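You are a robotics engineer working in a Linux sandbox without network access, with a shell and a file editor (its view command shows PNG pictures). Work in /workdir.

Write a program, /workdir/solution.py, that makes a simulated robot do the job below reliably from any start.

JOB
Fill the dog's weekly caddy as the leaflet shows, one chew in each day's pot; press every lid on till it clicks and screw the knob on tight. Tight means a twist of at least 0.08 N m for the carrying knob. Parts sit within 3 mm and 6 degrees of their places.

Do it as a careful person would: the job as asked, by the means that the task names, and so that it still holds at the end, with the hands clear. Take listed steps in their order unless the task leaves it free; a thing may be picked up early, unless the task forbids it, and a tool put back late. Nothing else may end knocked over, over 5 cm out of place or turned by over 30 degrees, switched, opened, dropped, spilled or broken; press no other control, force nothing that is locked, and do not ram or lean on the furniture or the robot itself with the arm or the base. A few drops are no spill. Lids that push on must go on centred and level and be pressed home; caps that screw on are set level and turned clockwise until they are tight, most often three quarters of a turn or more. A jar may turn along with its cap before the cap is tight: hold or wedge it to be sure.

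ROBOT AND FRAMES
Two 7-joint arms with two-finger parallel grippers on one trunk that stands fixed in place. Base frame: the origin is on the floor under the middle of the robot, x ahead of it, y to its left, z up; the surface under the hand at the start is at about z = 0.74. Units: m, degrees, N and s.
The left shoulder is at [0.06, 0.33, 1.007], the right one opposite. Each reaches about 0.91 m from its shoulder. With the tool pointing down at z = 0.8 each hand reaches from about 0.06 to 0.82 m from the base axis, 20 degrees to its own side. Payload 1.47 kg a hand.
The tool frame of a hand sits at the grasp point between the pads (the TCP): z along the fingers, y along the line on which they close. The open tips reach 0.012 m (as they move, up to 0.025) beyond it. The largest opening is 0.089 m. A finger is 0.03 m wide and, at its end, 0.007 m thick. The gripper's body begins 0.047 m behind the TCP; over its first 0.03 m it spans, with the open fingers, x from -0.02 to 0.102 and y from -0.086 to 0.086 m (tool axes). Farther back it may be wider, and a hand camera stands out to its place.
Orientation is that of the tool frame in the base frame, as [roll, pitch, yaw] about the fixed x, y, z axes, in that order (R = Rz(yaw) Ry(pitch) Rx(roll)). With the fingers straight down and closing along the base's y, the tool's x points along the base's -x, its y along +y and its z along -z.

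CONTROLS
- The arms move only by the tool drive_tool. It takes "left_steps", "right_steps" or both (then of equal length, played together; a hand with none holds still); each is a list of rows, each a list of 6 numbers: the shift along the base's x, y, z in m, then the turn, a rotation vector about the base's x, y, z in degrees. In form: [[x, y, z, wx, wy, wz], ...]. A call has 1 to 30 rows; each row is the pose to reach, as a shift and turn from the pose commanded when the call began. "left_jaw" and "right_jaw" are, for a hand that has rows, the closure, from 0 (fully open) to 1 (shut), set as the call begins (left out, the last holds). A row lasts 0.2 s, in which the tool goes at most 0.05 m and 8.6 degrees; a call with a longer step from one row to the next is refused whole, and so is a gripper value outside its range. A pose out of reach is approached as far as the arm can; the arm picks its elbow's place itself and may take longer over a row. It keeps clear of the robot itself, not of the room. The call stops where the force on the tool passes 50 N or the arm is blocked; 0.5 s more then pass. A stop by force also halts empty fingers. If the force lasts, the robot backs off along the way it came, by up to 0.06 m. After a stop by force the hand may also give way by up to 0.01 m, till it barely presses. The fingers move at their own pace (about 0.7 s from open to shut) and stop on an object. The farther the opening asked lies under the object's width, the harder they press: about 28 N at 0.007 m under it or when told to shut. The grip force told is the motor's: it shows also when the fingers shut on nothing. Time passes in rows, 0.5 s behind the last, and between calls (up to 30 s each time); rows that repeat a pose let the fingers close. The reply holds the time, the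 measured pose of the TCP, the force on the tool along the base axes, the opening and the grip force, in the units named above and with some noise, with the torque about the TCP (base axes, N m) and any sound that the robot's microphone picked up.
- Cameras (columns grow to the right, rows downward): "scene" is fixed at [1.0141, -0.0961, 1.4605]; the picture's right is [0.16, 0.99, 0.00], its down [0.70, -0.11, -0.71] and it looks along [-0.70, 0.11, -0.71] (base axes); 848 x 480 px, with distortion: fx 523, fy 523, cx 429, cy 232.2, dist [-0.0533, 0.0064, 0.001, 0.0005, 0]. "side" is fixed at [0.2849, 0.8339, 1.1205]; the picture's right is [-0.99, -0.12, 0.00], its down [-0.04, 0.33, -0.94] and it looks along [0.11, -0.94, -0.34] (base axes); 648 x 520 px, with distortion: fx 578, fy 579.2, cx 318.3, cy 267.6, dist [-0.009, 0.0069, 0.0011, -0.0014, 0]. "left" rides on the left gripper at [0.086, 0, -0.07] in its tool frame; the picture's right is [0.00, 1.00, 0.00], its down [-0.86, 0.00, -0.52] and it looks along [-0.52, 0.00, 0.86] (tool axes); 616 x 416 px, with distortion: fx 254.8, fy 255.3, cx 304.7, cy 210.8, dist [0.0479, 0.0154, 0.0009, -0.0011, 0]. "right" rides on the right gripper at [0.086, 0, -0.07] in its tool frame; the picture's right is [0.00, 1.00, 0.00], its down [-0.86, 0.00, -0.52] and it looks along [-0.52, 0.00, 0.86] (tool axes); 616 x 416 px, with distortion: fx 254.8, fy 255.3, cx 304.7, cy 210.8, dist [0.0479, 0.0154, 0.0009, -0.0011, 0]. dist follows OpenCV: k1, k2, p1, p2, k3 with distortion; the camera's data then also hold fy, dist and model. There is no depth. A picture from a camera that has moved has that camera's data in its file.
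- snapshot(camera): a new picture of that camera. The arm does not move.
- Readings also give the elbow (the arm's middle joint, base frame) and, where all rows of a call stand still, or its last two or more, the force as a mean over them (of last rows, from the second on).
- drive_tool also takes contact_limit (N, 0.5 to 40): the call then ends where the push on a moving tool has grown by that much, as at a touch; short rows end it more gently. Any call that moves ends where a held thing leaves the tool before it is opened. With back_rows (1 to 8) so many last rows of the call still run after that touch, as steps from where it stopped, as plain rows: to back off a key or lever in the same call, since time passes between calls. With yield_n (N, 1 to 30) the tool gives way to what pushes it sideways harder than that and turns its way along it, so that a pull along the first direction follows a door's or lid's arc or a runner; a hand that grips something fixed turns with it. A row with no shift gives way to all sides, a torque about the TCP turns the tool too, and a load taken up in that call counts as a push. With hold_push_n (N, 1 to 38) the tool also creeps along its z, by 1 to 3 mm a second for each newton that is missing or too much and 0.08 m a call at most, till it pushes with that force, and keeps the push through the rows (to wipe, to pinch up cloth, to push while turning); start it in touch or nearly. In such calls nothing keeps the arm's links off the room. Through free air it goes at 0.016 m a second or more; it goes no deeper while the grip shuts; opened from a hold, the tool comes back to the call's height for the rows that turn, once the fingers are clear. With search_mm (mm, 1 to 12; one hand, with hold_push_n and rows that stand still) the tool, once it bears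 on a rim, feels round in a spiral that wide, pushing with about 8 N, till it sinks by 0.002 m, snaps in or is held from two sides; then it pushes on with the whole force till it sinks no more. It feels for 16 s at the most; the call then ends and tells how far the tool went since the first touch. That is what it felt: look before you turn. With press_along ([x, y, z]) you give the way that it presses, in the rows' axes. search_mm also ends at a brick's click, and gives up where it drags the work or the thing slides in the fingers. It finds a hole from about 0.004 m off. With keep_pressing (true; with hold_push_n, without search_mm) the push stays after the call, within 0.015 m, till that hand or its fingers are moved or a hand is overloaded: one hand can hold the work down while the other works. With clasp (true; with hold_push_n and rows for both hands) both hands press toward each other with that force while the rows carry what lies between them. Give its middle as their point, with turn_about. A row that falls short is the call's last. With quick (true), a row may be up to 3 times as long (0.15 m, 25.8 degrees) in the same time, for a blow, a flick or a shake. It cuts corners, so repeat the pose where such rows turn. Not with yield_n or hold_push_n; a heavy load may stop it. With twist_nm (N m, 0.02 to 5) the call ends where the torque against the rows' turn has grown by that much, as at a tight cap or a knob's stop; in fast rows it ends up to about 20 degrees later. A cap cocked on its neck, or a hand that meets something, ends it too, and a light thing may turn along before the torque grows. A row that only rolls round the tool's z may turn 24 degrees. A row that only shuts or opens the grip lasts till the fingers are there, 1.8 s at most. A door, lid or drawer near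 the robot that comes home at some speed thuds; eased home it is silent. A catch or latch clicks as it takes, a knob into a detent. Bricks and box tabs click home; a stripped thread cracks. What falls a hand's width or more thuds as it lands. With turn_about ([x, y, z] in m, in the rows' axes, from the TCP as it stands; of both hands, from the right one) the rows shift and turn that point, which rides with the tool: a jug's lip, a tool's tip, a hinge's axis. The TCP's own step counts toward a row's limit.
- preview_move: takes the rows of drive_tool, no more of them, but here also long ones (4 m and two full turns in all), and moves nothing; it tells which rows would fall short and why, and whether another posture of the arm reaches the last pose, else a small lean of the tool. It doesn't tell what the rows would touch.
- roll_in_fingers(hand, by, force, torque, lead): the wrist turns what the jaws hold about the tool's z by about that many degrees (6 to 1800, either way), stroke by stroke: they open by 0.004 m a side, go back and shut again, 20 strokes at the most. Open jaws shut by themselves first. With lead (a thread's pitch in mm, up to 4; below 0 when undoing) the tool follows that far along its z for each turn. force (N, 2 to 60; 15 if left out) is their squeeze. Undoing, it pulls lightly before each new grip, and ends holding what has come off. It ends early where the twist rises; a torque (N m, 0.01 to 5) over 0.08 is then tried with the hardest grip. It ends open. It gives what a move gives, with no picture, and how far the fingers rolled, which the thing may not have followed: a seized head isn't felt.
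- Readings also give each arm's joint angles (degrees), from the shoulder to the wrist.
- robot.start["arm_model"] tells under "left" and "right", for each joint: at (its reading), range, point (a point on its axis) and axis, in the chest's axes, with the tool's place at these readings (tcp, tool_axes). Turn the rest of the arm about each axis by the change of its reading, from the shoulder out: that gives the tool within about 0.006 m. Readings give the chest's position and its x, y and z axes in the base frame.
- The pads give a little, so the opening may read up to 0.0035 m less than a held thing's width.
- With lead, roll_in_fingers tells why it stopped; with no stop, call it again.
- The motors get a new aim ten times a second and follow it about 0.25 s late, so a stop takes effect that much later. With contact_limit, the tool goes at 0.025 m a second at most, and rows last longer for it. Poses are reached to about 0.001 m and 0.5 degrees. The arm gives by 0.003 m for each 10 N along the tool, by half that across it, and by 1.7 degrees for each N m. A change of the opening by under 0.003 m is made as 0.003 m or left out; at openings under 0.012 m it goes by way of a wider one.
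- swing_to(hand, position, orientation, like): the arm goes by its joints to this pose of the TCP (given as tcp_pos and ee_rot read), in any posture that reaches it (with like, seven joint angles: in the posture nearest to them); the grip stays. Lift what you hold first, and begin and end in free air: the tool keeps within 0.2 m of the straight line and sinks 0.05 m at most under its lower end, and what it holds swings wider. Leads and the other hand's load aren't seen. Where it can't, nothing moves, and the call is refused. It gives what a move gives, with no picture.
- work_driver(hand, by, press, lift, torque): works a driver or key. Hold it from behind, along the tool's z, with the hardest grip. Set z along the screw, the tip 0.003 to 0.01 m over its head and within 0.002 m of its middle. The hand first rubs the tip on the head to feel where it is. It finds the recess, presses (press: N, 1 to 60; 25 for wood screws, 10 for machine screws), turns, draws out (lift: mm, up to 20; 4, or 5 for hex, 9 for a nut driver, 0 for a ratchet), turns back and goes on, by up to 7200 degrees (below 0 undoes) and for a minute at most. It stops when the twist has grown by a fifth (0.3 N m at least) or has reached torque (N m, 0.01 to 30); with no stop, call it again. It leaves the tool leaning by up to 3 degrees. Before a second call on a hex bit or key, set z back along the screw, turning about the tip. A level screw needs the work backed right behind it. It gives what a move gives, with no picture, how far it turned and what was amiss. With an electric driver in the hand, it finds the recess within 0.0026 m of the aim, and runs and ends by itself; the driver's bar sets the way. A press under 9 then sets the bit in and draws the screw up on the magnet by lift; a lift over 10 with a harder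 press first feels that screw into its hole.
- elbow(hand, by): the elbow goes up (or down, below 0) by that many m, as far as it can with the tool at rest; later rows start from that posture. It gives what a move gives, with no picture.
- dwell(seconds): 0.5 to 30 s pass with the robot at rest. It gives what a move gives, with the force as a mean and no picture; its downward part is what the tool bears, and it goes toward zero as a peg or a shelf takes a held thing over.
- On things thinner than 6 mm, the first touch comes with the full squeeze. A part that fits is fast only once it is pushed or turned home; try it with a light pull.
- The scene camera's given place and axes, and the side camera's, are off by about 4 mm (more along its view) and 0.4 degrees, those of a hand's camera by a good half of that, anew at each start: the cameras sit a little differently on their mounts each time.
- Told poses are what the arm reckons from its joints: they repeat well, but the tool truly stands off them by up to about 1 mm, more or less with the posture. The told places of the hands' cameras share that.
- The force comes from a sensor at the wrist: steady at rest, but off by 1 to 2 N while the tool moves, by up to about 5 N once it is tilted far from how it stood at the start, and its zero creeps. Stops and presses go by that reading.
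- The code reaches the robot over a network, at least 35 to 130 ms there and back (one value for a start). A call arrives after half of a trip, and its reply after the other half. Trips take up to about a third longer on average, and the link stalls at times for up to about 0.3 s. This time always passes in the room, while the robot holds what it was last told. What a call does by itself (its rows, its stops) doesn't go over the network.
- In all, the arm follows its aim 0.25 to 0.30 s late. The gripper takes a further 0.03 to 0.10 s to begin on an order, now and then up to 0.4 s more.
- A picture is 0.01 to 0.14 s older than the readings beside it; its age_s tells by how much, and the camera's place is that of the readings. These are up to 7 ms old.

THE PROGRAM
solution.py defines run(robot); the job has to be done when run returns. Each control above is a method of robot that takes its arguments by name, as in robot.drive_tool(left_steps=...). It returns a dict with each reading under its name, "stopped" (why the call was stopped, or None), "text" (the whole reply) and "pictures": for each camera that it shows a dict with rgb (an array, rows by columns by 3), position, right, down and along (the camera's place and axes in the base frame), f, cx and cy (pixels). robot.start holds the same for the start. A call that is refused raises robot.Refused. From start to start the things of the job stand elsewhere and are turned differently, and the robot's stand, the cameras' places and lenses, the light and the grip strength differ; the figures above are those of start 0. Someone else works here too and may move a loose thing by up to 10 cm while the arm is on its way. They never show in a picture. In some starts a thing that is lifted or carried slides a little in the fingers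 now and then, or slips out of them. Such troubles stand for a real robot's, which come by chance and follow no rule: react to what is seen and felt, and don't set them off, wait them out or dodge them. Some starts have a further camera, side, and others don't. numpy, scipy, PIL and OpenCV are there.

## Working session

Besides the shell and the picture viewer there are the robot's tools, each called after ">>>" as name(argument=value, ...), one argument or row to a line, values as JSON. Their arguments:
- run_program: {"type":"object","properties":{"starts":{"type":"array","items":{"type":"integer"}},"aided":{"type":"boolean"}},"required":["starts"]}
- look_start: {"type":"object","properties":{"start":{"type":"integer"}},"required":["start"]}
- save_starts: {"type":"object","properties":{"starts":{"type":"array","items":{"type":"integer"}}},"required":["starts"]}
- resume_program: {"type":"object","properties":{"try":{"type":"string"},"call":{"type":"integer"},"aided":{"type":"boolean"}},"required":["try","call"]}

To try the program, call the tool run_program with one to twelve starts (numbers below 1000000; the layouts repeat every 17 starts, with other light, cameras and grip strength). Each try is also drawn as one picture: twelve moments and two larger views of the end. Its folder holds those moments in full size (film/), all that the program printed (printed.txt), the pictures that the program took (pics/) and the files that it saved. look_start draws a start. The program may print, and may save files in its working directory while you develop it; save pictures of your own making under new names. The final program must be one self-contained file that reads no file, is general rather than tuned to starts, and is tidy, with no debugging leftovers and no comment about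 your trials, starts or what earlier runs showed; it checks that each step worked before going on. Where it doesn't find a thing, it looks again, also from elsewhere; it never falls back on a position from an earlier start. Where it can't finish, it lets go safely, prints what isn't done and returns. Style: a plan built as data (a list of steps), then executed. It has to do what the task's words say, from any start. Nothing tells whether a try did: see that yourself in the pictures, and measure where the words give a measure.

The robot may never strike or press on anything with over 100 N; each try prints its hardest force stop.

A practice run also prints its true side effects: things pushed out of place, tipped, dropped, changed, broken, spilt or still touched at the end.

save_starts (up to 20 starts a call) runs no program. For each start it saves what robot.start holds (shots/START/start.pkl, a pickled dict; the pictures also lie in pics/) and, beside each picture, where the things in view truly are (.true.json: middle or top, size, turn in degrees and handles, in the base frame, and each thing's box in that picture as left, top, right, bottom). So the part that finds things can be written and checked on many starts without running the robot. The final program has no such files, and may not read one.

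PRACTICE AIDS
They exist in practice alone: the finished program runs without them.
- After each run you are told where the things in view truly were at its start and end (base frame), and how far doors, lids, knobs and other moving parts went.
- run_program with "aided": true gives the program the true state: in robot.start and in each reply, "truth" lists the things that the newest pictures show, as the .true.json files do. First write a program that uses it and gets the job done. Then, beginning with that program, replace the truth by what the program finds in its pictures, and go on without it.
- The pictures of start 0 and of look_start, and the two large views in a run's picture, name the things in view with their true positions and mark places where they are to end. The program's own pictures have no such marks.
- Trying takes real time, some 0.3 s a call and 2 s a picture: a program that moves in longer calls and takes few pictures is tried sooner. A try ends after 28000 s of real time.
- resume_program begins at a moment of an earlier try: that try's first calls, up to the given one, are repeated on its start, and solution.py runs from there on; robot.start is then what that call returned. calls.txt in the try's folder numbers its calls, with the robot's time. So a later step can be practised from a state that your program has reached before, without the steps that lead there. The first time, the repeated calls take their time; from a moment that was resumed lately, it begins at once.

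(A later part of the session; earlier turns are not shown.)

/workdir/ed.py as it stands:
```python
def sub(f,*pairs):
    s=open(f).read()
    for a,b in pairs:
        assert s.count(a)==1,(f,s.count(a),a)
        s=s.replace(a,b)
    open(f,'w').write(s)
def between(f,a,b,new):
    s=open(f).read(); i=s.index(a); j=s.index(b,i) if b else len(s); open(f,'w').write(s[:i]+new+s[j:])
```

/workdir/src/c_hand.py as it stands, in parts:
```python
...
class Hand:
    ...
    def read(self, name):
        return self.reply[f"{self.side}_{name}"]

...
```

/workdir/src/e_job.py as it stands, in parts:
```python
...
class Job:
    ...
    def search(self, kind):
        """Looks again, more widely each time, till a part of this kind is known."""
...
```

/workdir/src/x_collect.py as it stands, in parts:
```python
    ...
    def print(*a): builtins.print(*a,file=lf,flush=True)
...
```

>>> run_program(
  starts=[1,3,4,5,6,8,10,13,15,19],
  aided=true,
)

```text
start 1: the program ran to its end; ended at 671 s after 361 calls; force stops 0; side effects: none; picture: runs/010_start1/film.png
truly, at the start (base frame, m): joint chew middle [0.424, 0.219, 0.76], turned -15.0 degrees; probiotic chew middle [0.336, 0.278, 0.748], turned 10.0 degrees; salmon chew middle [0.287, 0.232, 0.76], turned -88.0 degrees; joint chew middle [0.297, -0.191, 0.76], turned 83.0 degrees; probiotic chew middle [0.254, 0.121, 0.76], turned 87.0 degrees; joint chew middle [0.332, 0.133, 0.76], turned -22.0 degrees; salmon chew middle [0.326, 0.086, 0.76], turned -174.0 degrees; window lid middle [0.236, 0.063, 0.755], turned 37.0 degrees; window lid middle [0.43, -0.31, 0.758], turned 90.0 degrees; window lid middle [0.295, -0.268, 0.758], turned 125.0 degrees; window lid middle [0.416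, -0.393, 0.757], turned -19.0 degrees; window lid middle [0.492, -0.375, 0.758], turned 2.0 degrees; window lid middle [0.302, -0.366, 0.758], turned 8.0 degrees; window lid middle [0.301, -0.113, 0.758], turned 108.0 degrees; carrying knob middle [0.459, 0.163, 0.767], turned 123.0 degrees; weekly chew caddy middle [0.445, -0.07, 0.783], turned -90.0 degrees
truly, at the end (base frame, m): joint chew middle [0.503, -0.044, 0.778], turned -9.0 degrees; probiotic chew middle [0.503, -0.097, 0.778], turned 38.0 degrees; salmon chew middle [0.404, -0.116, 0.778], turned -91.0 degrees; joint chew middle [0.381, -0.071, 0.778], turned 85.0 degrees; probiotic chew middle [0.408, -0.021, 0.778], turned 73.0 degrees; joint chew middle [0.458, -0.132, 0.778], turned -4.0 degrees; salmon chew middle [0.461, -0.008, 0.778], turned 177.0 degrees; window lid middle [0.381, -0.069, 0.792], turned -27.0 degrees; window lid middle [0.461, -0.008, 0.791], turned 122.0 degrees; window lid middle [0.404, -0.119, 0.791], turned 148.0 degrees; window lid middle [0.502, -0.099, 0.791], turned -37.0 degrees; window lid middle [0.504, -0.044, 0.791], turned 41.0 degrees; window lid middle [0.458, -0.133, 0.791], turned 40.0 degrees; window lid middle [0.407, -0.019, 0.791], turned 101.0 degrees; carrying knob middle [0.445, -0.07, 0.819], turned 93.0 degrees; weekly chew caddy middle [0.445, -0.07, 0.783], turned -92.0 degrees

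start 3: the program ran to its end; ended at 708 s after 347 calls; force stops 0; side effects: none; picture: runs/010_start3/film.png
truly, at the start (base frame, m): joint chew middle [0.35, -0.069, 0.76], turned -167.0 degrees; probiotic chew middle [0.396, 0.181, 0.76], turned -179.0 degrees; salmon chew middle [0.313, 0.066, 0.76], turned -23.0 degrees; joint chew middle [0.299, -0.066, 0.76], turned 154.0 degrees; probiotic chew middle [0.281, -0.224, 0.748], turned -68.0 degrees; joint chew middle [0.495, 0.141, 0.76], turned -109.0 degrees; salmon chew middle [0.325, 0.116, 0.76], turned 168.0 degrees; window lid middle [0.525, -0.262, 0.758], turned 75.0 degrees; window lid middle [0.584, -0.38, 0.758], turned 40.0 degrees; window lid middle [0.299, -0.126, 0.758], turned 3.0 degrees; window lid middle [0.347, -0.243, 0.758], turned -47.0 degrees; window lid middle [0.355, -0.446, 0.756], turned -15.0 degrees; window lid middle [0.426, -0.452, 0.754], turned -158.0 degrees; window lid middle [0.549, 0.024, 0.758], turned 41.0 degrees; carrying knob middle [0.373, -0.331, 0.767], turned 27.0 degrees; weekly chew caddy middle [0.495, -0.12, 0.783], turned -90.0 degrees
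truly, at the end (base frame, m): joint chew middle [0.43, -0.123, 0.778], turned 176.0 degrees; probiotic chew middle [0.455, -0.067, 0.778], turned 177.0 degrees; salmon chew middle [0.509, -0.058, 0.778], turned 0.0 degrees; joint chew middle [0.553, -0.092, 0.778], turned 94.0 degrees; probiotic chew middle [0.552, -0.151, 0.778], turned -89.0 degrees; joint chew middle [0.507, -0.184, 0.778], turned -91.0 degrees; salmon chew middle [0.452, -0.169, 0.778], turned -166.0 degrees; window lid middle [0.509, -0.058, 0.791], turned 103.0 degrees; window lid middle [0.553, -0.148, 0.792], turned 18.0 degrees; window lid middle [0.455, -0.07, 0.791], turned -5.0 degrees; window lid middle [0.553, -0.093, 0.792], turned -36.0 degrees; window lid middle [0.455, -0.17, 0.791], turned 24.0 degrees; window lid middle [0.509, -0.183, 0.791], turned -88.0 degrees; window lid middle [0.431, -0.12, 0.791], turned 26.0 degrees; carrying knob middle [0.495, -0.12, 0.819], turned 56.0 degrees; chew caddy parts board middle [0.455, -0.12, 0.75], turned -90.0 degrees

start 4: the program ran to its end; ended at 733 s after 353 calls; force stops 0; side effects: none; picture: runs/010_start4/film.png
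truly, at the start (base frame, m): joint chew middle [0.424, 0.334, 0.76], turned -168.0 degrees; probiotic chew middle [0.648, 0.16, 0.76], turned -102.0 degrees; salmon chew middle [0.421, 0.101, 0.76], turned 130.0 degrees; joint chew middle [0.459, -0.078, 0.76], turned 21.0 degrees; probiotic chew middle [0.45, 0.002, 0.76], turned 66.0 degrees; joint chew middle [0.551, 0.377, 0.748], turned -87.0 degrees; salmon chew middle [0.424, 0.228, 0.76], turned 164.0 degrees; window lid middle [0.525, -0.211, 0.758], turned -38.0 degrees; window lid middle [0.425, -0.179, 0.758], turned 134.0 degrees; window lid middle [0.675, -0.18, 0.758], turned -85.0 degrees; window lid middle [0.392, -0.272, 0.755], turned 31.0 degrees; window lid middle [0.387, -0.023, 0.755], turned -162.0 degrees; window lid middle [0.596, -0.122, 0.758], turned -94.0 degrees; window lid middle [0.616, -0.285, 0.758], turned -76.0 degrees; carrying knob middle [0.381, 0.051, 0.755], turned 58.0 degrees; weekly chew caddy middle [0.595, 0.03, 0.783], turned -90.0 degrees
truly, at the end (base frame, m): joint chew middle [0.538, 0.008, 0.778], turned 97.0 degrees; probiotic chew middle [0.64, 0.081, 0.778], turned -172.0 degrees; salmon chew middle [0.66, 0.026, 0.778], turned 99.0 degrees; joint chew middle [0.581, 0.094, 0.778], turned -81.0 degrees; probiotic chew middle [0.577, -0.03, 0.778], turned 16.0 degrees; joint chew middle [0.635, -0.023, 0.778], turned 130.0 degrees; salmon chew middle [0.538, 0.06, 0.778], turned 96.0 degrees; window lid middle [0.631, -0.023, 0.791], turned -109.0 degrees; window lid middle [0.535, 0.008, 0.791], turned 48.0 degrees; window lid middle [0.659, 0.025, 0.791], turned -121.0 degrees; window lid middle [0.54, 0.063, 0.791], turned -74.0 degrees; window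 lid middle [0.586, 0.094, 0.791], turned 38.0 degrees; window lid middle [0.639, 0.077, 0.791], turned 165.0 degrees; window lid middle [0.576, -0.031, 0.792], turned -133.0 degrees; carrying knob middle [0.595, 0.031, 0.819], turned -7.0 degrees

start 5: the program ran to its end; ended at 712 s after 355 calls; force stops 0; side effects: none; picture: runs/010_start5/film.png
truly, at the start (base frame, m): joint chew middle [0.517, 0.082, 0.76], turned 44.0 degrees; probiotic chew middle [0.449, 0.063, 0.76], turned -36.0 degrees; salmon chew middle [0.575, 0.015, 0.76], turned 60.0 degrees; joint chew middle [0.296, -0.22, 0.76], turned -48.0 degrees; probiotic chew middle [0.325, 0.155, 0.76], turned -117.0 degrees; joint chew middle [0.393, 0.198, 0.76], turned -119.0 degrees; salmon chew middle [0.337, 0.084, 0.76], turned 12.0 degrees; window lid middle [0.291, -0.056, 0.757], turned -26.0 degrees; window lid middle [0.505, -0.444, 0.757], turned -26.0 degrees; window lid middle [0.587, -0.35, 0.758], turned -159.0 degrees; window lid middle [0.433, -0.317, 0.758], turned 37.0 degrees; window lid middle [0.38, -0.421, 0.758], turned -46.0 degrees; window lid middle [0.29, -0.325, 0.756], turned 109.0 degrees; window lid middle [0.505, -0.277, 0.758], turned 0.0 degrees; carrying knob middle [0.327, -0.133, 0.767], turned -175.0 degrees; weekly chew caddy middle [0.495, -0.12, 0.783], turned -90.0 degrees
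truly, at the end (base frame, m): joint chew middle [0.532, -0.169, 0.778], turned 9.0 degrees; probiotic chew middle [0.535, -0.069, 0.778], turned -80.0 degrees; salmon chew middle [0.559, -0.127, 0.778], turned 7.0 degrees; joint chew middle [0.485, -0.056, 0.778], turned -169.0 degrees; probiotic chew middle [0.479, -0.185, 0.778], turned -158.0 degrees; joint chew middle [0.434, -0.146, 0.778], turned -167.0 degrees; salmon chew middle [0.435, -0.092, 0.778], turned -81.0 degrees; window lid middle [0.484, -0.058, 0.791], turned -34.0 degrees; window lid middle [0.477, -0.182, 0.791], turned -120.0 degrees; window lid middle [0.531, -0.173, 0.791], turned 146.0 degrees; window lid middle [0.558, -0.124, 0.792], turned -13.0 degrees; window lid middle [0.435, -0.145, 0.791], turned -95.0 degrees; window lid middle [0.438, -0.09, 0.792], turned 59.0 degrees; window lid middle [0.537, -0.073, 0.791], turned -86.0 degrees; carrying knob middle [0.494, -0.121, 0.819], turned 90.0 degrees; chew caddy parts board middle [0.455, -0.12, 0.75], turned -90.0 degrees

start 6: the program ran to its end; ended at 850 s after 448 calls; force stops 0; side effects: none; picture: runs/010_start6/film.png
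truly, at the start (base frame, m): joint chew middle [0.413, -0.135, 0.748], turned -82.0 degrees; probiotic chew middle [0.593, 0.326, 0.748], turned 86.0 degrees; salmon chew middle [0.457, -0.023, 0.76], turned -4.0 degrees; joint chew middle [0.635, 0.241, 0.76], turned -71.0 degrees; probiotic chew middle [0.61, 0.201, 0.76], turned -155.0 degrees; joint chew middle [0.561, 0.26, 0.76], turned 75.0 degrees; salmon chew middle [0.49, 0.009, 0.76], turned 155.0 degrees; window lid middle [0.452, -0.242, 0.758], turned -29.0 degrees; window lid middle [0.745, -0.193, 0.758], turned 53.0 degrees; window lid middle [0.633, -0.184, 0.758], turned 36.0 degrees; window lid middle [0.569, -0.265, 0.758], turned 143.0 degrees; window lid middle [0.478, -0.329, 0.758], turned 23.0 degrees; window lid middle [0.706, -0.292, 0.758], turned 117.0 degrees; window lid middle [0.491, -0.162, 0.758], turned 179.0 degrees; carrying knob middle [0.507, 0.082, 0.767], turned -84.0 degrees; chew caddy parts board middle [0.605, -0.02, 0.75], turned -90.0 degrees
truly, at the end (base frame, m): joint chew middle [0.58, -0.025, 0.778], turned -83.0 degrees; probiotic chew middle [0.707, -0.049, 0.778], turned 42.0 degrees; salmon chew middle [0.609, -0.072, 0.778], turned -24.0 degrees; joint chew middle [0.704, 0.005, 0.778], turned -90.0 degrees; probiotic chew middle [0.606, 0.027, 0.778], turned -180.0 degrees; joint chew middle [0.66, -0.083, 0.778], turned 80.0 degrees; salmon chew middle [0.66, 0.039, 0.778], turned 169.0 degrees; window lid middle [0.662, -0.083, 0.791], turned -17.0 degrees; window lid middle [0.745, -0.193, 0.758], turned 53.0 degrees; window lid middle [0.605, 0.029, 0.791], turned 46.0 degrees; window lid middle [0.659, 0.042, 0.791], turned 159.0 degrees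; window lid middle [0.607, -0.071, 0.791], turned 60.0 degrees; window lid middle [0.704, -0.047, 0.791], turned 127.0 degrees; window lid middle [0.582, -0.022, 0.792], turned 173.0 degrees; carrying knob middle [0.646, -0.021, 0.819], turned -85.0 degrees
Not done: the lid for Thu (the lid has to be taken up afresh)

start 8: the program ran to its end; ended at 654 s after 343 calls; force stops 0; side effects: none; picture: runs/010_start8/film.png
truly, at the start (base frame, m): joint chew middle [0.429, -0.034, 0.76], turned -171.0 degrees; probiotic chew middle [0.319, 0.158, 0.748], turned 66.0 degrees; salmon chew middle [0.568, 0.084, 0.76], turned -55.0 degrees; joint chew middle [0.359, -0.054, 0.76], turned -21.0 degrees; probiotic chew middle [0.439, 0.016, 0.76], turned -113.0 degrees; joint chew middle [0.319, -0.257, 0.748], turned 87.0 degrees; salmon chew middle [0.382, 0.029, 0.76], turned -92.0 degrees; window lid middle [0.395, -0.316, 0.758], turned -23.0 degrees; window lid middle [0.485, -0.275, 0.758], turned -90.0 degrees; window lid middle [0.653, -0.266, 0.758], turned -24.0 degrees; window lid middle [0.569, -0.426, 0.758], turned -8.0 degrees; window lid middle [0.571, -0.272, 0.758], turned 97.0 degrees; window lid middle [0.652, -0.37, 0.758], turned 56.0 degrees; window lid middle [0.623, 0.021, 0.758], turned 176.0 degrees; carrying knob middle [0.392, -0.102, 0.767], turned -127.0 degrees; weekly chew caddy middle [0.545, -0.12, 0.783], turned -90.0 degrees
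truly, at the end (base frame, m): joint chew middle [0.48, -0.12, 0.778], turned -179.0 degrees; probiotic chew middle [0.599, -0.148, 0.778], turned -24.0 degrees; salmon chew middle [0.501, -0.172, 0.778], turned -92.0 degrees; joint chew middle [0.599, -0.094, 0.778], turned -92.0 degrees; probiotic chew middle [0.504, -0.068, 0.778], turned -96.0 degrees; joint chew middle [0.56, -0.179, 0.778], turned 90.0 degrees; salmon chew middle [0.558, -0.06, 0.778], turned -90.0 degrees; window lid middle [0.558, -0.184, 0.792], turned -14.0 degrees; window lid middle [0.504, -0.071, 0.791], turned -66.0 degrees; window lid middle [0.602, -0.093, 0.792], turned -58.0 degrees; window lid middle [0.504, -0.171, 0.792], turned 14.0 degrees; window lid middle [0.559, -0.059, 0.791], turned 128.0 degrees; window lid middle [0.602, -0.149, 0.791], turned -36.0 degrees; window lid middle [0.48, -0.121, 0.791], turned 161.0 degrees; carrying knob middle [0.544, -0.121, 0.819], turned -141.0 degrees; chew caddy parts board middle [0.505, -0.12, 0.75], turned -90.0 degrees

start 10: the program ran to its end; ended at 630 s after 340 calls; force stops 0; side effects: none; picture: runs/010_start10/film.png
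truly, at the start (base frame, m): joint chew middle [0.4, -0.032, 0.76], turned 76.0 degrees; probiotic chew middle [0.432, 0.388, 0.76], turned 23.0 degrees; salmon chew middle [0.6, 0.296, 0.76], turned -7.0 degrees; joint chew middle [0.41, 0.199, 0.76], turned 2.0 degrees; probiotic chew middle [0.532, 0.255, 0.76], turned -104.0 degrees; joint chew middle [0.506, 0.415, 0.749], turned -15.0 degrees; salmon chew middle [0.531, 0.3, 0.76], turned 99.0 degrees; window lid middle [0.465, 0.239, 0.758], turned -24.0 degrees; window lid middle [0.514, -0.114, 0.758], turned 84.0 degrees; window lid middle [0.534, -0.186, 0.758], turned 53.0 degrees; window lid middle [0.422, -0.209, 0.758], turned -104.0 degrees; window lid middle [0.696, -0.109, 0.758], turned -124.0 degrees; window lid middle [0.679, -0.226, 0.758], turned 155.0 degrees; window lid middle [0.398, 0.05, 0.758], turned 112.0 degrees; carrying knob middle [0.599, -0.086, 0.767], turned 9.0 degrees; chew caddy parts board middle [0.555, 0.08, 0.75], turned -90.0 degrees
truly, at the end (base frame, m): joint chew middle [0.53, 0.085, 0.778], turned 93.0 degrees; probiotic chew middle [0.649, 0.05, 0.778], turned -1.0 degrees; salmon chew middle [0.608, 0.143, 0.778], turned -1.0 degrees; joint chew middle [0.652, 0.107, 0.778], turned -4.0 degrees; probiotic chew middle [0.555, 0.129, 0.778], turned -99.0 degrees; joint chew middle [0.606, 0.021, 0.778], turned -90.0 degrees; salmon chew middle [0.554, 0.034, 0.778], turned 89.0 degrees; window lid middle [0.556, 0.132, 0.792], turned -44.0 degrees; window lid middle [0.61, 0.142, 0.791], turned 120.0 degrees; window lid middle [0.607, 0.018, 0.792], turned 64.0 degrees; window lid middle [0.653, 0.107, 0.792], turned -65.0 degrees; window lid middle [0.651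, 0.051, 0.792], turned 143.0 degrees; window lid middle [0.553, 0.031, 0.791], turned 175.0 degrees; window lid middle [0.531, 0.082, 0.791], turned 126.0 degrees; carrying knob middle [0.595, 0.08, 0.819], turned 22.0 degrees

start 13: the program ran to its end; ended at 674 s after 357 calls; force stops 0; side effects: none; picture: runs/010_start13/film.png
truly, at the start (base frame, m): joint chew middle [0.542, 0.226, 0.748], turned 17.0 degrees; probiotic chew middle [0.428, -0.118, 0.76], turned 55.0 degrees; salmon chew middle [0.643, 0.053, 0.76], turned 170.0 degrees; joint chew middle [0.682, -0.003, 0.76], turned 35.0 degrees; probiotic chew middle [0.47, -0.171, 0.76], turned 53.0 degrees; joint chew middle [0.42, 0.089, 0.76], turned 120.0 degrees; salmon chew middle [0.598, 0.13, 0.76], turned -132.0 degrees; window lid middle [0.399, -0.212, 0.758], turned 34.0 degrees; window lid middle [0.413, -0.355, 0.758], turned -79.0 degrees; window lid middle [0.452, -0.278, 0.758], turned -88.0 degrees; window lid middle [0.494, -0.423, 0.758], turned -32.0 degrees; window lid middle [0.71, -0.305, 0.758], turned -63.0 degrees; window lid middle [0.636, -0.263, 0.758], turned -165.0 degrees; window lid middle [0.382, -0.29, 0.753], turned -91.0 degrees; carrying knob middle [0.43, 0.169, 0.767], turned -94.0 degrees; chew caddy parts board middle [0.555, -0.12, 0.75], turned -90.0 degrees
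truly, at the end (base frame, m): joint chew middle [0.529, -0.116, 0.778], turned 1.0 degrees; probiotic chew middle [0.649, -0.15, 0.778], turned -16.0 degrees; salmon chew middle [0.609, -0.06, 0.778], turned 161.0 degrees; joint chew middle [0.655, -0.096, 0.778], turned 21.0 degrees; probiotic chew middle [0.555, -0.066, 0.778], turned 93.0 degrees; joint chew middle [0.607, -0.185, 0.778], turned 90.0 degrees; salmon chew middle [0.551, -0.169, 0.778], turned 167.0 degrees; window lid middle [0.531, -0.117, 0.791], turned 31.0 degrees; window lid middle [0.607, -0.183, 0.791], turned -68.0 degrees; window lid middle [0.654, -0.095, 0.791], turned -36.0 degrees; window lid middle [0.553, -0.168, 0.792], turned -11.0 degrees; window lid middle [0.612, -0.058, 0.791], turned 132.0 degrees; window lid middle [0.557, -0.068, 0.791], turned 152.0 degrees; window lid middle [0.652, -0.15, 0.792], turned -31.0 degrees; carrying knob middle [0.595, -0.12, 0.819], turned -110.0 degrees

start 15: the program ran to its end; ended at 741 s after 361 calls; force stops 0; side effects: none; picture: runs/010_start15/film.png
truly, at the start (base frame, m): joint chew middle [0.402, -0.21, 0.76], turned 131.0 degrees; probiotic chew middle [0.552, 0.106, 0.76], turned -105.0 degrees; salmon chew middle [0.346, 0.105, 0.76], turned -2.0 degrees; joint chew middle [0.533, 0.07, 0.76], turned -24.0 degrees; probiotic chew middle [0.492, 0.152, 0.76], turned -120.0 degrees; joint chew middle [0.6, 0.043, 0.76], turned -66.0 degrees; salmon chew middle [0.56, 0.145, 0.76], turned 135.0 degrees; window lid middle [0.644, -0.261, 0.758], turned 55.0 degrees; window lid middle [0.373, -0.132, 0.758], turned 120.0 degrees; window lid middle [0.436, -0.287, 0.758], turned -28.0 degrees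; window lid middle [0.641, -0.404, 0.758], turned -151.0 degrees; window lid middle [0.335, -0.346, 0.754], turned -92.0 degrees; window lid middle [0.51, -0.451, 0.754], turned 110.0 degrees; window lid middle [0.355, -0.435, 0.755], turned 114.0 degrees; carrying knob middle [0.416, -0.352, 0.767], turned 75.0 degrees; weekly chew caddy middle [0.545, -0.12, 0.783], turned -90.0 degrees
truly, at the end (base frame, m): joint chew middle [0.477, -0.12, 0.778], turned 116.0 degrees; probiotic chew middle [0.503, -0.07, 0.778], turned -90.0 degrees; salmon chew middle [0.504, -0.168, 0.778], turned -13.0 degrees; joint chew middle [0.561, -0.182, 0.778], turned -87.0 degrees; probiotic chew middle [0.6, -0.149, 0.778], turned -160.0 degrees; joint chew middle [0.602, -0.095, 0.778], turned -91.0 degrees; salmon chew middle [0.558, -0.058, 0.778], turned 90.0 degrees; window lid middle [0.559, -0.058, 0.791], turned -93.0 degrees; window lid middle [0.48, -0.12, 0.792], turned 99.0 degrees; window lid middle [0.504, -0.07, 0.792], turned -26.0 degrees; window lid middle [0.602, -0.093, 0.792], turned -80.0 degrees; window lid middle [0.558, -0.183, 0.791], turned -88.0 degrees; window lid middle [0.601, -0.149, 0.792], turned 92.0 degrees; window lid middle [0.504, -0.171, 0.791], turned 170.0 degrees; carrying knob middle [0.544, -0.121, 0.819], turned 105.0 degrees; chew caddy parts board middle [0.505, -0.12, 0.75], turned -90.0 degrees

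start 19: the program ran to its end; ended at 751 s after 392 calls; force stops 0; side effects: none; picture: runs/010_start19/film.png
truly, at the start (base frame, m): joint chew middle [0.363, 0.135, 0.76], turned 66.0 degrees; probiotic chew middle [0.306, 0.049, 0.76], turned -70.0 degrees; salmon chew middle [0.308, -0.006, 0.76], turned 28.0 degrees; joint chew middle [0.324, 0.166, 0.76], turned 158.0 degrees; probiotic chew middle [0.395, 0.238, 0.76], turned 143.0 degrees; joint chew middle [0.486, 0.252, 0.76], turned 21.0 degrees; salmon chew middle [0.442, 0.112, 0.76], turned -35.0 degrees; window lid middle [0.462, -0.336, 0.758], turned -144.0 degrees; window lid middle [0.397, -0.262, 0.758], turned -115.0 degrees; window lid middle [0.607, -0.244, 0.758], turned -76.0 degrees; window lid middle [0.534, -0.328, 0.758], turned 19.0 degrees; window lid middle [0.288, -0.218, 0.755], turned 86.0 degrees; window lid middle [0.333, -0.097, 0.758], turned -83.0 degrees; window lid middle [0.553, 0.192, 0.758], turned 111.0 degrees; carrying knob middle [0.36, 0.401, 0.756], turned 170.0 degrees; weekly chew caddy middle [0.495, -0.02, 0.783], turned -90.0 degrees
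truly, at the end (base frame, m): joint chew middle [0.322, 0.073, 0.76], turned 63.0 degrees; probiotic chew middle [0.539, 0.028, 0.778], turned 163.0 degrees; salmon chew middle [0.44, 0.016, 0.778], turned 15.0 degrees; joint chew middle [0.434, -0.044, 0.778], turned 102.0 degrees; probiotic chew middle [0.473, -0.08, 0.778], turned 94.0 degrees; joint chew middle [0.525, -0.073, 0.778], turned -78.0 degrees; salmon chew middle [0.556, -0.026, 0.778], turned -86.0 degrees; window lid middle [0.433, -0.039, 0.792], turned 156.0 degrees; window lid middle [0.527, -0.075, 0.791], turned -177.0 degrees; window lid middle [0.558, -0.028, 0.791], turned -142.0 degrees; window lid middle [0.471, -0.079, 0.791], turned -49.0 degrees; window lid middle [0.441, 0.016, 0.792], turned 6.0 degrees; window lid middle [0.541, 0.025, 0.791], turned -175.0 degrees; window lid middle [0.488, 0.044, 0.792], turned -2.0 degrees; carrying knob middle [0.494, -0.02, 0.819], turned 42.0 degrees
```

```bash
cd /workdir; python3 - <<'EOF'
import re,glob,ast,numpy as np,collections
R=collections.defaultdict(list)
for f in sorted(glob.glob('runs/010_*/log.txt')):
    s=f.split('start')[1].split('/')[0]; L=open(f).read().splitlines()
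    for i,l in enumerate(L):
        m=re.search(r'RESULT ([A-E]) (\w+) lean ([\d.e-]+) true \[(\[.*?\]) tilt (\d+) yaw (-?\d+)',l)
        if m:
            rel=[x for x in L[:i] if '] release' in x][-1]; m2=re.search(r'(True|False) \[(\[.*?\]) tilt (\d+) yaw (-?\d+)',rel)
            a=np.array(ast.literal_eval(m[4])); b=np.array(ast.literal_eval(m2[2])); w=lambda y:(int(y)+45)%90-45
            R[m[1]].append(f"s{s}{m[2]} L{float(m[3]):.0f} pre({b[0]:.0f},{b[1]:.0f},{b[2]-778:.0f}) t{w(m2[3])} y{w(m2[4])}{'!' if m2[1]=='True' else ''} -> d{np.hypot(*a[:2]):.1f} y{w(m[6])}")
for k in sorted(R): print(k,' | '.join(R[k]))
EOF
grep -E "SETBACK|NOTE.*(left the|thud|crack)" runs/010_*/log.txt | cut -c10-190
```

```text
A s1Mon L0 pre(0,-1,15) t0 y0 -> d3.0 y-4 | s1Tue L0 pre(-0,3,15) t0 y0 -> d2.1 y-15 | s10Sat L0 pre(1,1,12) t0 y0 -> d3.6 y1 | s13Tue L0 pre(-0,-1,15) t0 y0 -> d4.1 y6 | s15Thu L0 pre(0,-1,14) t0 y0 -> d2.2 y0 | s15Sun L0 pre(-0,0,16) t3 y0 -> d2.2 y-13 | s19Thu L0 pre(0,0,16) t0 y0 -> d0.9 y7 | s19Wed L0 pre(-0,-0,16) t0 y0 -> d0.4 y-1 | s3Fri L0 pre(0,-1,13) t0 y0 -> d3.2 y1 | s4Sun L0 pre(-0,-1,17) t0 y0 -> d3.1 y-3 | s5Sat L0 pre(1,0,16) t1 y0 -> d0.9 y3 | s6Sat L6 pre(-0,-1,17) t1 y1 -> d0.4 y-11 | s6Wed L0 pre(1,1,16) t0 y0 -> d1.6 y-12 | s8Thu L0 pre(-1,0,16) t0 y0 -> d1.9 y-2 | s8Sun L0 pre(1,1,16) t0 y0 -> d3.3 y-1
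B s1Fri L0 pre(0,2,13) t0 y-25 -> d2.8 y43 | s10Tue L0 pre(1,1,13) t1 y0 -> d2.3 y-7 | s13Mon L0 pre(-0,-0,13) t0 y-1 -> d3.6 y3 | s13Fri L0 pre(-1,-1,13) t0 y0 -> d3.2 y1 | s15Sat L0 pre(1,0,13) t0 y-1 -> d3.8 y3 | s19Sat L0 pre(1,-1,13) t0 y0 -> d2.8 y6 | s19Sun L0 pre(-0,0,14) t1 y0 -> d2.3 y9 | s3Mon L0 pre(0,-1,14) t0 y0 -> d2.2 y-4 | s3Wed L0 pre(-0,1,13) t0 y0 -> d1.0 y0 | s4Sat L0 pre(-0,-1,14) t1 y0 -> d4.0 y-2 | s5Tue L0 pre(-0,2,11) t0 y0 -> d3.7 y0 | s6Tue L0 pre(-0,-0,13) t0 y0 -> d0.1 y-1 | s6Sun L0 pre(1,1,13) t1 y0 -> d1.9 y-25 | s8Sat L0 pre(1,0,13) t1 y0 -> d4.8 y2
C s1Thu L0 pre(0,3,10) t0 y0! -> d1.2 y-7 | s1Wed L0 pre(-0,-0,13) t1 y0 -> d1.0 y-1 | s10Fri L0 pre(-1,-0,13) t1 y0 -> d3.5 y0 | s13Thu L0 pre(0,0,13) t0 y1 -> d2.8 y20 | s13Wed L0 pre(-0,1,12) t0 y0 -> d2.3 y-16 | s15Tue L0 pre(-0,-0,13) t0 y1 -> d1.1 y0 | s3Thu L0 pre(1,1,13) t0 y0 -> d1.3 y4 | s3Sun L0 pre(-0,0,13) t1 y1 -> d3.7 y14 | s4Tue L0 pre(-0,-0,13) t0 y0 -> d3.7 y0 | s5Fri L0 pre(0,-0,13) t1 y0 -> d1.5 y14 | s8Tue L0 pre(1,1,13) t1 y-1 -> d3.2 y-6
D s1Sun L0 pre(-0,0,12) t0 y0 -> d2.3 y0 | s10Mon L0 pre(-0,-0,13) t0 y0 -> d3.2 y4 | s10Wed L0 pre(-0,2,13) t1 y0 -> d1.3 y0 | s13Sun L0 pre(-1,1,13) t0 y0 -> d2.1 y-10 | s15Fri L0 pre(-1,1,14) t0 y0 -> d0.7 y20 | s19Tue L0 pre(1,-1,14) t0 y-1 -> d2.3 y-22 | s3Sat L0 pre(1,0,14) t1 y0 -> d2.0 y-1 | s4Mon L0 pre(0,-0,13) t0 y0 -> d4.0 y2 | s4Fri L0 pre(0,-1,14) t0 y0 -> d1.9 y7 | s5Mon L0 pre(0,-0,14) t1 y0 -> d3.2 y1 | s5Wed L0 pre(1,1,13) t2 y0 -> d2.3 y-2 | s6Mon L0 pre(0,-0,13) t0 y0 -> d3.6 y6 | s8Fri L0 pre(0,-0,13) t0 y0 -> d4.7 y-27
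E s1Sat L0 pre(1,0,16) t0 y0 -> d0.9 y-2 | s10Thu L0 pre(-1,0,16) t0 y0 -> d1.1 y-3 | s10Sun L0 pre(-0,1,15) t1 y1 -> d2.2 y0 | s13Sat L0 pre(-0,-1,16) t1 y0 -> d1.0 y2 | s15Mon L0 pre(-0,-1,16) t1 y0 -> d2.2 y27 | s15Wed L0 pre(-0,1,16) t1 y0 -> d0.6 y0 | s19Mon L0 pre(-109,93,-18) t0 y-27 -> d143.3 y-27 | s19Fri L0 pre(0,1,15) t0 y0 -> d0.9 y-2 | s3Tue L0 pre(-0,1,15) t0 y0 -> d4.0 y-3 | s4Thu L0 pre(-1,0,14) t0 y2 -> d3.5 y37 | s4Wed L0 pre(-0,1,16) t0 y0 -> d0.6 y0 | s5Thu L0 pre(0,0,15) t0 y-1 -> d3.7 y-3 | s5Sun L0 pre(1,0,15) t1 y0 -> d3.1 y-1 | s6Thu L6 pre(0,0,17) t1 y0 -> d2.2 y-1 | s6Fri L12 pre(-1,-0,16) t0 y4 -> d3.3 y43 | s8Mon L0 pre(-0,-0,15) t0 y0 -> d1.4 y0 | s8Wed L0 pre(1,-0,15) t0 y0 -> d1.4 y1
start1/log.txt:[48 75s p17] SETBACK the joint chew for Thu the fingers missed the joint chew
start1/log.txt:[70 102s p23] SETBACK the joint chew for Sat the joint chew is no longer where it was
start13/log.txt:[31 49s p12] SETBACK the joint chew for Mon the fingers missed the joint chew
start13/log.txt:[71 103s p23] SETBACK the joint chew for Sat the joint chew is no longer where it was
start15/log.txt:[252 389s p67] SETBACK the lid for Sat the lid has to be taken up afresh
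start19/log.txt:[88 129s p27] SETBACK the probiotic chew for Tue the probiotic chew has to be taken up afresh
start19/log.txt:[279 413s p73] SETBACK the lid for Sun the lid has to be taken up afresh
start19/log.txt:[315 474s p80] SETBACK the knob the knob has to be taken up afresh
start4/log.txt:[66 99s p24] SETBACK the joint chew for Sat the joint chew has moved
start5/log.txt:[267 400s p71] SETBACK the lid for Sun the lid has to be taken up afresh
start6/log.txt:[99 150s p32] SETBACK the probiotic chew for Fri the fingers missed the probiotic chew
start6/log.txt:[103 155s p33] SETBACK the probiotic chew for Fri the probiotic chew is no longer where it was
start6/log.txt:[222 343s p62] SETBACK the lid for Thu the lid has to be taken up afresh
start6/log.txt:[236 361s p64] SETBACK the lid for Thu the lid has to be taken up afresh
start6/log.txt:[250 380s p66] SETBACK the lid for Thu the lid has to be taken up afresh
start6/log.txt:[264 399s p68] SETBACK the lid for Thu the lid has to be taken up afresh
start6/log.txt:[278 419s p70] SETBACK the lid for Thu the lid has to be taken up afresh
start6/log.txt:[292 437s p72] SETBACK the lid for Thu the lid has to be taken up afresh
start6/log.txt:[306 456s p74] SETBACK the lid for Thu the lid has to be taken up afresh
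start6/log.txt:[320 474s p76] SETBACK the lid for Thu the lid has to be taken up afresh
start6/log.txt:[377 566s p89] SETBACK the knob the knob is no longer where it was
```

```bash
cd /workdir
python3 - <<'EOF'
import re,glob,ast,numpy as np,collections
out=[]
for f in sorted(glob.glob('runs/010_*/log.txt')):
    s=f.split('start')[1].split('/')[0]; L=open(f).read().splitlines(); row=[]
    for i,l in enumerate(L):
        m=re.search(r'RESULT ([A-E]) (\w+) lean ([\d.e-]+) true \[(\[.*?\]) tilt (\d+) yaw (-?\d+)',l)
        if m:
            rel=[x for x in L[:i] if '] release' in x][-1]; m2=re.search(r'(True|False) \[(\[.*?\]) tilt (\d+) yaw (-?\d+)',rel)
            g=[x for x in L[:i] if '] grip' in x][-1]; h=float(re.findall(r'h(-?[\d.]+)>',g)[1])
            d=np.array(ast.literal_eval(m[4]))[:2]-np.array(ast.literal_eval(m2[2]))[:2]
            c,sn=np.cos(np.radians(h)),np.sin(np.radians(h)); w=lambda y:(int(y)+45)%90-45
            row.append(f"{m[2]}{m[1]} W({d[0]:.0f},{d[1]:.0f}) T({c*d[0]+sn*d[1]:.0f},{sn*d[0]-c*d[1]:.0f}) y{w(m[6])}")
    print(s,' | '.join(row))
EOF
sed -n '/STEP the joint chew for Mon/,/RESULT/p' runs/010_start19/log.txt | cut -c1-200;  sed -n '/STEP the joint chew for Thu/,/RESULT/p' runs/010_start1/log.txt | cut -c1-200
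```

```text
1 MonA W(0,-2) T(-2,0) y-4 | ThuC W(0,-2) T(2,-0) y-7 | SatE W(0,0) T(0,-0) y-2 | TueA W(2,-4) T(4,-2) y-15 | FriB W(0,1) T(-1,0) y43 | WedC W(1,1) T(-1,-1) y-1 | SunD W(-1,2) T(-2,1) y0
10 MonD W(-1,3) T(3,-1) y4 | ThuE W(0,-1) T(1,0) y-3 | SatA W(-2,2) T(-2,2) y1 | TueB W(-2,-3) T(3,2) y-7 | FriC W(-2,-2) T(2,2) y0 | WedD W(-1,-1) T(1,1) y0 | SunE W(1,1) T(-1,-1) y0
13 MonB W(-3,2) T(-2,3) y3 | ThuC W(-2,2) T(2,-2) y20 | SatE W(1,0) T(0,1) y2 | TueA W(-1,5) T(5,-1) y6 | FriB W(-2,3) T(3,-2) y1 | WedC W(2,-2) T(2,-2) y-16 | SunD W(-1,-1) T(1,1) y-10
15 MonE W(-2,2) T(2,-2) y27 | ThuA W(1,-1) T(1,-1) y0 | SatB W(3,0) T(3,-0) y3 | TueC W(-1,0) T(-0,1) y0 | FriD W(0,-1) T(-1,0) y20 | WedE W(0,0) T(0,-0) y0 | SunA W(1,2) T(-2,-1) y-13
19 MonE W(0,0) T(0,-0) y-27 | ThuA W(0,-1) T(1,0) y7 | SatB W(2,1) T(-1,-2) y6 | TueD W(-3,0) T(-0,3) y-22 | FriE W(0,0) T(0,-0) y-2 | WedA W(0,0) T(0,-0) y-1 | SunB W(-2,1) T(-1,2) y9
3 MonB W(-1,-1) T(-1,-1) y-4 | ThuC W(0,-1) T(0,1) y4 | SatD W(-2,-2) T(2,2) y-1 | TueE W(0,3) T(-3,-0) y-3 | FriA W(0,-2) T(-2,0) y1 | WedB W(1,0) T(0,-1) y0 | SunC W(-3,2) T(-2,3) y14
4 MonD W(0,-4) T(-4,-0) y2 | ThuE W(2,3) T(-3,-2) y37 | SatB W(-2,4) T(-4,2) y-2 | TueC W(-3,2) T(-2,3) y0 | FriD W(-2,2) T(-2,2) y7 | WedE W(0,0) T(-0,0) y0 | SunA W(3,0) T(-0,-3) y-3
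5 MonD W(-1,3) T(3,-1) y1 | ThuE W(-4,0) T(0,4) y-3 | SatA W(0,0) T(-0,0) y3 | TueB W(-3,-4) T(4,3) y0 | FriC W(1,1) T(-1,-1) y14 | WedD W(1,-2) T(2,-1) y-2 | SunE W(2,-1) T(1,-2) y-1
6 MonD W(-3,-2) T(-2,-3) y6 | ThuE W(1,-2) T(1,2) y-1 | SatA W(0,1) T(0,-1) y-11 | TueB W(0,0) T(0,-0) y-1 | FriE W(4,0) T(4,0) y43 | WedA W(0,-2) T(2,0) y-12 | SunB W(1,-1) T(1,-1) y-25
8 MonE W(-1,-1) T(-1,-1) y0 | ThuA W(-1,-1) T(-1,-1) y-2 | SatB W(4,-1) T(-1,4) y2 | TueC W(-2,2) T(2,-2) y-6 | FriD W(-5,0) T(-0,-5) y-27 | WedE W(-1,-1) T(-1,-1) y1 | SunA W(-4,-2) T(2,4) y-1
[23 37s p10] STEP the joint chew for Mon
[26 42s p11] above joint chew <[362.7, 136.2, 760.2] ax[0.0, 0.0] h-24.5> 0.84 [err [-0.3, 1.2, 0.2] tilt 0 yaw 66]
[28 45s p12] hover joint chew <[362.7, 136.2, 760.2] ax[0.0, 0.0] h-24.2> 1 [err [-0.3, 1.2, 0.2] tilt 0 yaw 66]
[28 45s p12] grip left True 0.105 <[362.7, 136.2, 786.7] ax[0.0, 0.0] h-114.2> <[430.3, -19.0, 819.7] ax[0.0, 0.0] h-90.0> 98.47 133.3
[31 50s p12] closed 0.0139 0.1 [-0.6 0.1 0.2] <[-0.1, 0.0, 26.3] ax[-0.1, 0.0] h-90.0>
[34 53s p13] held <[3.0, -0.1, 26.3] ax[-0.1, 0.0] h-90.0> 0.5 prior <[-0.1, 0.0, 26.3] ax[-0.1, 0.0] h-90.0> true [[-93.0, 108.0, 104.4] tilt 0 yaw 63] 0.0139
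[34 53s p13] refit <[494.5, -19.1, 740.1] ax[0.0, 0.0] h-0.0> 185 1
[37 57s p14] release E [0.1, 0.1, 0.3] [-0.6 -0.3 1.5] False [[-109.0, 93.0, 760.0] tilt 0 yaw 63 []]
[41 61s p15] RESULT E Mon lean 0.1003 true [[-109.0, 93.0, 760.0] tilt 0 yaw 63 [[[0.495 -0.02 0.783] -90]]]
[40 63s p15] STEP the joint chew for Thu
[43 68s p16] above joint chew <[332.0, 133.6, 760.2] ax[0.0, 0.0] h-22.1> 1 [err [0.0, 0.6, 0.2] tilt 0 yaw -22]
[45 70s p17] hover joint chew <[332.0, 133.7, 760.2] ax[0.0, 0.0] h-23.3> 0.9545 [err [0.0, 0.7, 0.2] tilt 0 yaw -22]
[45 70s p17] grip left True 0.08382 <[332.0, 133.7, 788.9] ax[0.0, 0.0] h-113.3> <[502.7, -41.6, 821.9] ax[0.0, 0.0] h-90.1> 102.5 129.9
[48 75s p17] closed 0.0097 0.1 [0.3 0.2 0] <[0.2, 0.0, 28.8] ax[0.1, -0.0] h-90.0>
[48 75s p17] SETBACK the joint chew for Thu the fingers missed the joint chew
[52 79s p18] above joint chew <[424.2, 219.7, 760.2] ax[0.0, 0.0] h-16.0> 0.8846 [err [0.2, 0.7, 0.2] tilt 0 yaw -15]
[54 81s p19] hover joint chew <[424.1, 219.8, 760.2] ax[0.0, 0.0] h-15.8> 0.8462 [err [0.1, 0.8, 0.2] tilt 0 yaw -15]
[54 81s p19] grip left True 0.1165 <[424.1, 219.8, 788.9] ax[0.0, 0.0] h-105.8> <[502.7, -41.6, 821.9] ax[0.0, 0.0] h-90.1> 91.06 129.9
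[57 86s p19] closed 0.0172 18.7 [0 0 -0.1] <[-0.2, 0.0, 28.7] ax[-0.0, 0.0] h-90.0>
[60 91s p20] held <[2.2, 0.3, 28.7] ax[-0.0, 0.0] h-90.0> 0.6875 prior <[-0.2, 0.0, 28.7] ax[-0.0, 0.0] h-90.0> true [[0.8, 0.2, 30.9] tilt 0 yaw 0] 0.0172
[60 91s p20] refit <[445.2, -69.0, 740.2] ax[0.0, 0.0] h-0.1> 201 1
[63 94s p21] release C [-0.1, 0.3, 0.1] [0.5 -0.4 0.7] True [[0.3, 3.2, 788.0] tilt 0 yaw 0 [[[0.445 -0.07 0.783] -90]]]
[64 95s p21] loose 0.0172 18.5
[68 100s p22] RESULT C Thu lean 0.0003168 true [[0.3, 1.2, 778.0] tilt 0 yaw -7 [[[0.445 -0.07 0.783] -90]]]
```

```bash
cd /workdir && python3 - <<'EOF'
import re,glob,ast,numpy as np
for f in sorted(glob.glob('runs/010_*/log.txt')):
    s=f.split('start')[1].split('/')[0]; L=open(f).read().splitlines(); row=[];cur=''
    for l in L:
        m=re.search(r'\] (touch|search|press|eased) ([PQR]) (\[.*?\]) (\[.*?\]) (\[.*?\]) (\[.*?\])',l)
        if m:
            p=ast.literal_eval(m[3]); F=[float(x) for x in m[4][1:-1].split()]
            if m[1]=='touch': cur=f"{m[2]} t{p[2]:.1f}"
            if m[1]=='search': cur+=f" S{p[2]:.1f}{'*' if 'snap' in m[6] else ''}"
            if m[1]=='press': cur+=f" p({np.hypot(*p[:2]):.0f},{p[2]:.0f}) F({np.hypot(*F[:2]):.0f},{F[2]:.0f})"
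        m=re.search(r'RESULT [PQR] \w+ (\[.*?\]) true \[(\[.*?\])',l)
        if m: a=ast.literal_eval(m[2]); row.append(cur+(' ok' if 'snap' in m[1] else ' NO')+f" {np.hypot(*a[:2]):.0f}/{a[2]-790:.0f}")
    print(s,' | '.join(row))
EOF
grep -h -A1 "\] search" runs/010_*/log.txt | grep -v "\] search" | cut -c1-500 | head -3
```

```text
1 P t1.7 p(5,-16) F(6,22) NO 1/2 | Q t0.3 p(4,-18) F(3,22) ok 1/1 | R t-0.1 p(1,-12) F(1,23) ok 1/1 | P t-0.5 p(2,-18) F(10,25) ok 1/1 | Q t1.2 p(3,-16) F(5,22) ok 1/1 | R t0.3 p(2,-18) F(6,31) ok 1/1 | P t0.7 p(1,-17) F(1,2) ok 1/1
10 Q t-0.2 p(4,-18) F(11,22) ok 0/1 | R t-0.6 p(1,-18) F(2,28) NO 2/2 | P t0.4 p(2,-17) F(7,22) ok 3/1 | Q t0.5 p(3,-17) F(7,23) NO 3/2 | R t1.4 p(2,-16) F(4,29) NO 2/2 | P t-0.8 p(4,-17) F(2,18) NO 2/2 | Q t-0.3 p(1,-18) F(15,28) ok 1/1
13 R t0.3 p(1,-17) F(4,27) ok 1/1 | P t-0.0 p(4,-16) F(6,25) ok 1/1 | Q t0.2 p(2,-12) F(3,23) ok 1/1 | R t0.4 p(1,-10) F(1,24) ok 1/1 | P t1.1 p(4,-16) F(3,19) NO 2/2 | Q t1.0 p(3,-11) F(5,24) ok 1/1 | R t0.7 p(1,-8) F(1,25) NO 2/2
15 P t-0.0 p(2,-17) F(1,2) NO 0/2 | Q t-0.1 p(4,-18) F(8,32) NO 1/2 | R t0.3 p(2,-18) F(6,30) ok 1/1 | P t-1.0 p(1,-18) F(12,22) NO 1/2 | Q t0.2 p(4,-18) F(10,28) NO 1/2 | P t-1.5 p(4,-19) F(3,22) ok 1/1 | Q t0.8 p(2,-19) F(12,27) ok 1/1
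19 P t0.0 p(3,-18) F(6,24) NO 2/2 | Q t0.2 p(4,-18) F(6,31) ok 1/1 | R t-0.5 p(2,-18) F(3,24) ok 1/1 | P t-0.5 p(0,-19) F(12,22) ok 1/1 | Q t0.2 p(4,-17) F(9,28) ok 2/1 | R t0.2 p(3,-18) F(2,28) NO 3/2 | Q t0.5 p(1,-17) F(14,31) NO 2/2
3 P t1.2 p(3,-17) F(6,20) ok 1/1 | Q t6.3 S-1.3* ok 1/1 | R t0.0 p(3,-16) F(6,29) ok 3/1 | P t0.8 p(1,-17) F(12,25) NO 2/2 | Q t3.9 S-2.7 p(1,-16) F(12,30) NO 1/2 | R t1.0 p(3,-18) F(6,28) ok 1/1 | P t0.2 p(3,-18) F(9,28) ok 1/1
4 P t0.6 p(3,-17) F(9,21) ok 2/1 | Q t0.2 p(5,-18) F(3,22) ok 1/1 | R t0.4 p(2,-17) F(2,23) ok 0/1 | P t0.8 p(2,-16) F(11,18) ok 1/1 | Q t5.9 S-0.0 p(4,-17) F(12,30) NO 1/2 | R t0.4 p(3,-17) F(5,27) ok 2/1 | P t1.5 p(3,-15) F(9,24) ok 1/1
5 R t0.8 p(1,-18) F(5,28) ok 1/1 | P t-0.1 p(4,-18) F(6,22) ok 1/1 | Q t-0.2 p(3,-19) F(10,31) NO 1/2 | R t0.5 p(0,-18) F(6,29) ok 1/1 | P t1.3 p(4,-18) F(8,20) ok 1/1 | Q t0.1 p(4,-18) F(9,32) ok 1/1 | P t-0.6 p(2,-17) F(1,2) NO 1/2
6 P t5.0 S-1.8 p(2,-18) F(9,22) ok 2/2 | Q t-0.4 p(6,-18) F(6,23) ok 3/1 | R t0.2 p(2,-17) F(2,21) ok 3/1 | R t3.7 S3.0 p(8,-18) F(3,16) ok 3/1 | P t0.3 p(4,-13) F(5,21) ok 1/1 | Q t-0.8 p(1,-18) F(15,29) ok 1/1
8 Q t0.2 p(6,-17) F(8,22) ok 1/1 | R t-0.1 p(2,-17) F(1,21) ok 1/1 | P t-0.6 p(4,-17) F(8,22) ok 1/1 | Q t1.8 p(2,-18) F(16,30) NO 1/2 | R t0.0 p(3,-17) F(3,28) ok 2/1 | P t0.7 p(4,-17) F(4,19) NO 3/2 | Q t0.5 p(2,-18) F(12,30) NO 2/2
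[179 264s p52] time: 264.3 | left_tcp_pos: [0.3402, 0.44, 0.99] | left_ee_rot: [-179.8, 0.0, -68.5] | left_force: [0.4, -0.5, 0.3] | left_mean force: [0.27, -0.42, 0.37] | left_torque: [0.08, 0.06, -0.01] | left_grip_width: 0.0528 | left_grasp_force: 0.1 | left_joint angles: [-44.4, -37.1, 18.8, 144.0, 11.8, 71.8, -101.5] | left_elbow: [-0.0259, 0.2221, 1.2712] | right_tcp_pos: [0.4542, -0.0686, 0.8108] | right_ee_rot: [179.7, -3.9, 38.3] | right_force: [0.4, 0.2, 0.7] | right_mean force: [-0.85
--
[233 355s p64] time: 354.8 | left_tcp_pos: [0.3401, 0.4399, 0.99] | left_ee_rot: [-179.8, 0.0, -68.5] | left_force: [0.3, 0.0, 0.2] | left_mean force: [0.11, -0.27, 0.19] | left_torque: [0.0, 0.05, -0.02] | left_grip_width: 0.0528 | left_grasp_force: 0.0 | left_joint angles: [-44.2, -37.1, 18.6, 144.0, 11.7, 71.8, -101.4] | left_elbow: [-0.026, 0.2228, 1.2709] | right_tcp_pos: [0.5529, -0.1474, 0.8096] | right_ee_rot: [-179.8, -4.8, 64.4] | right_force: [-0.3, 0.2, 1.1] | right_mean force: [-0.0
```

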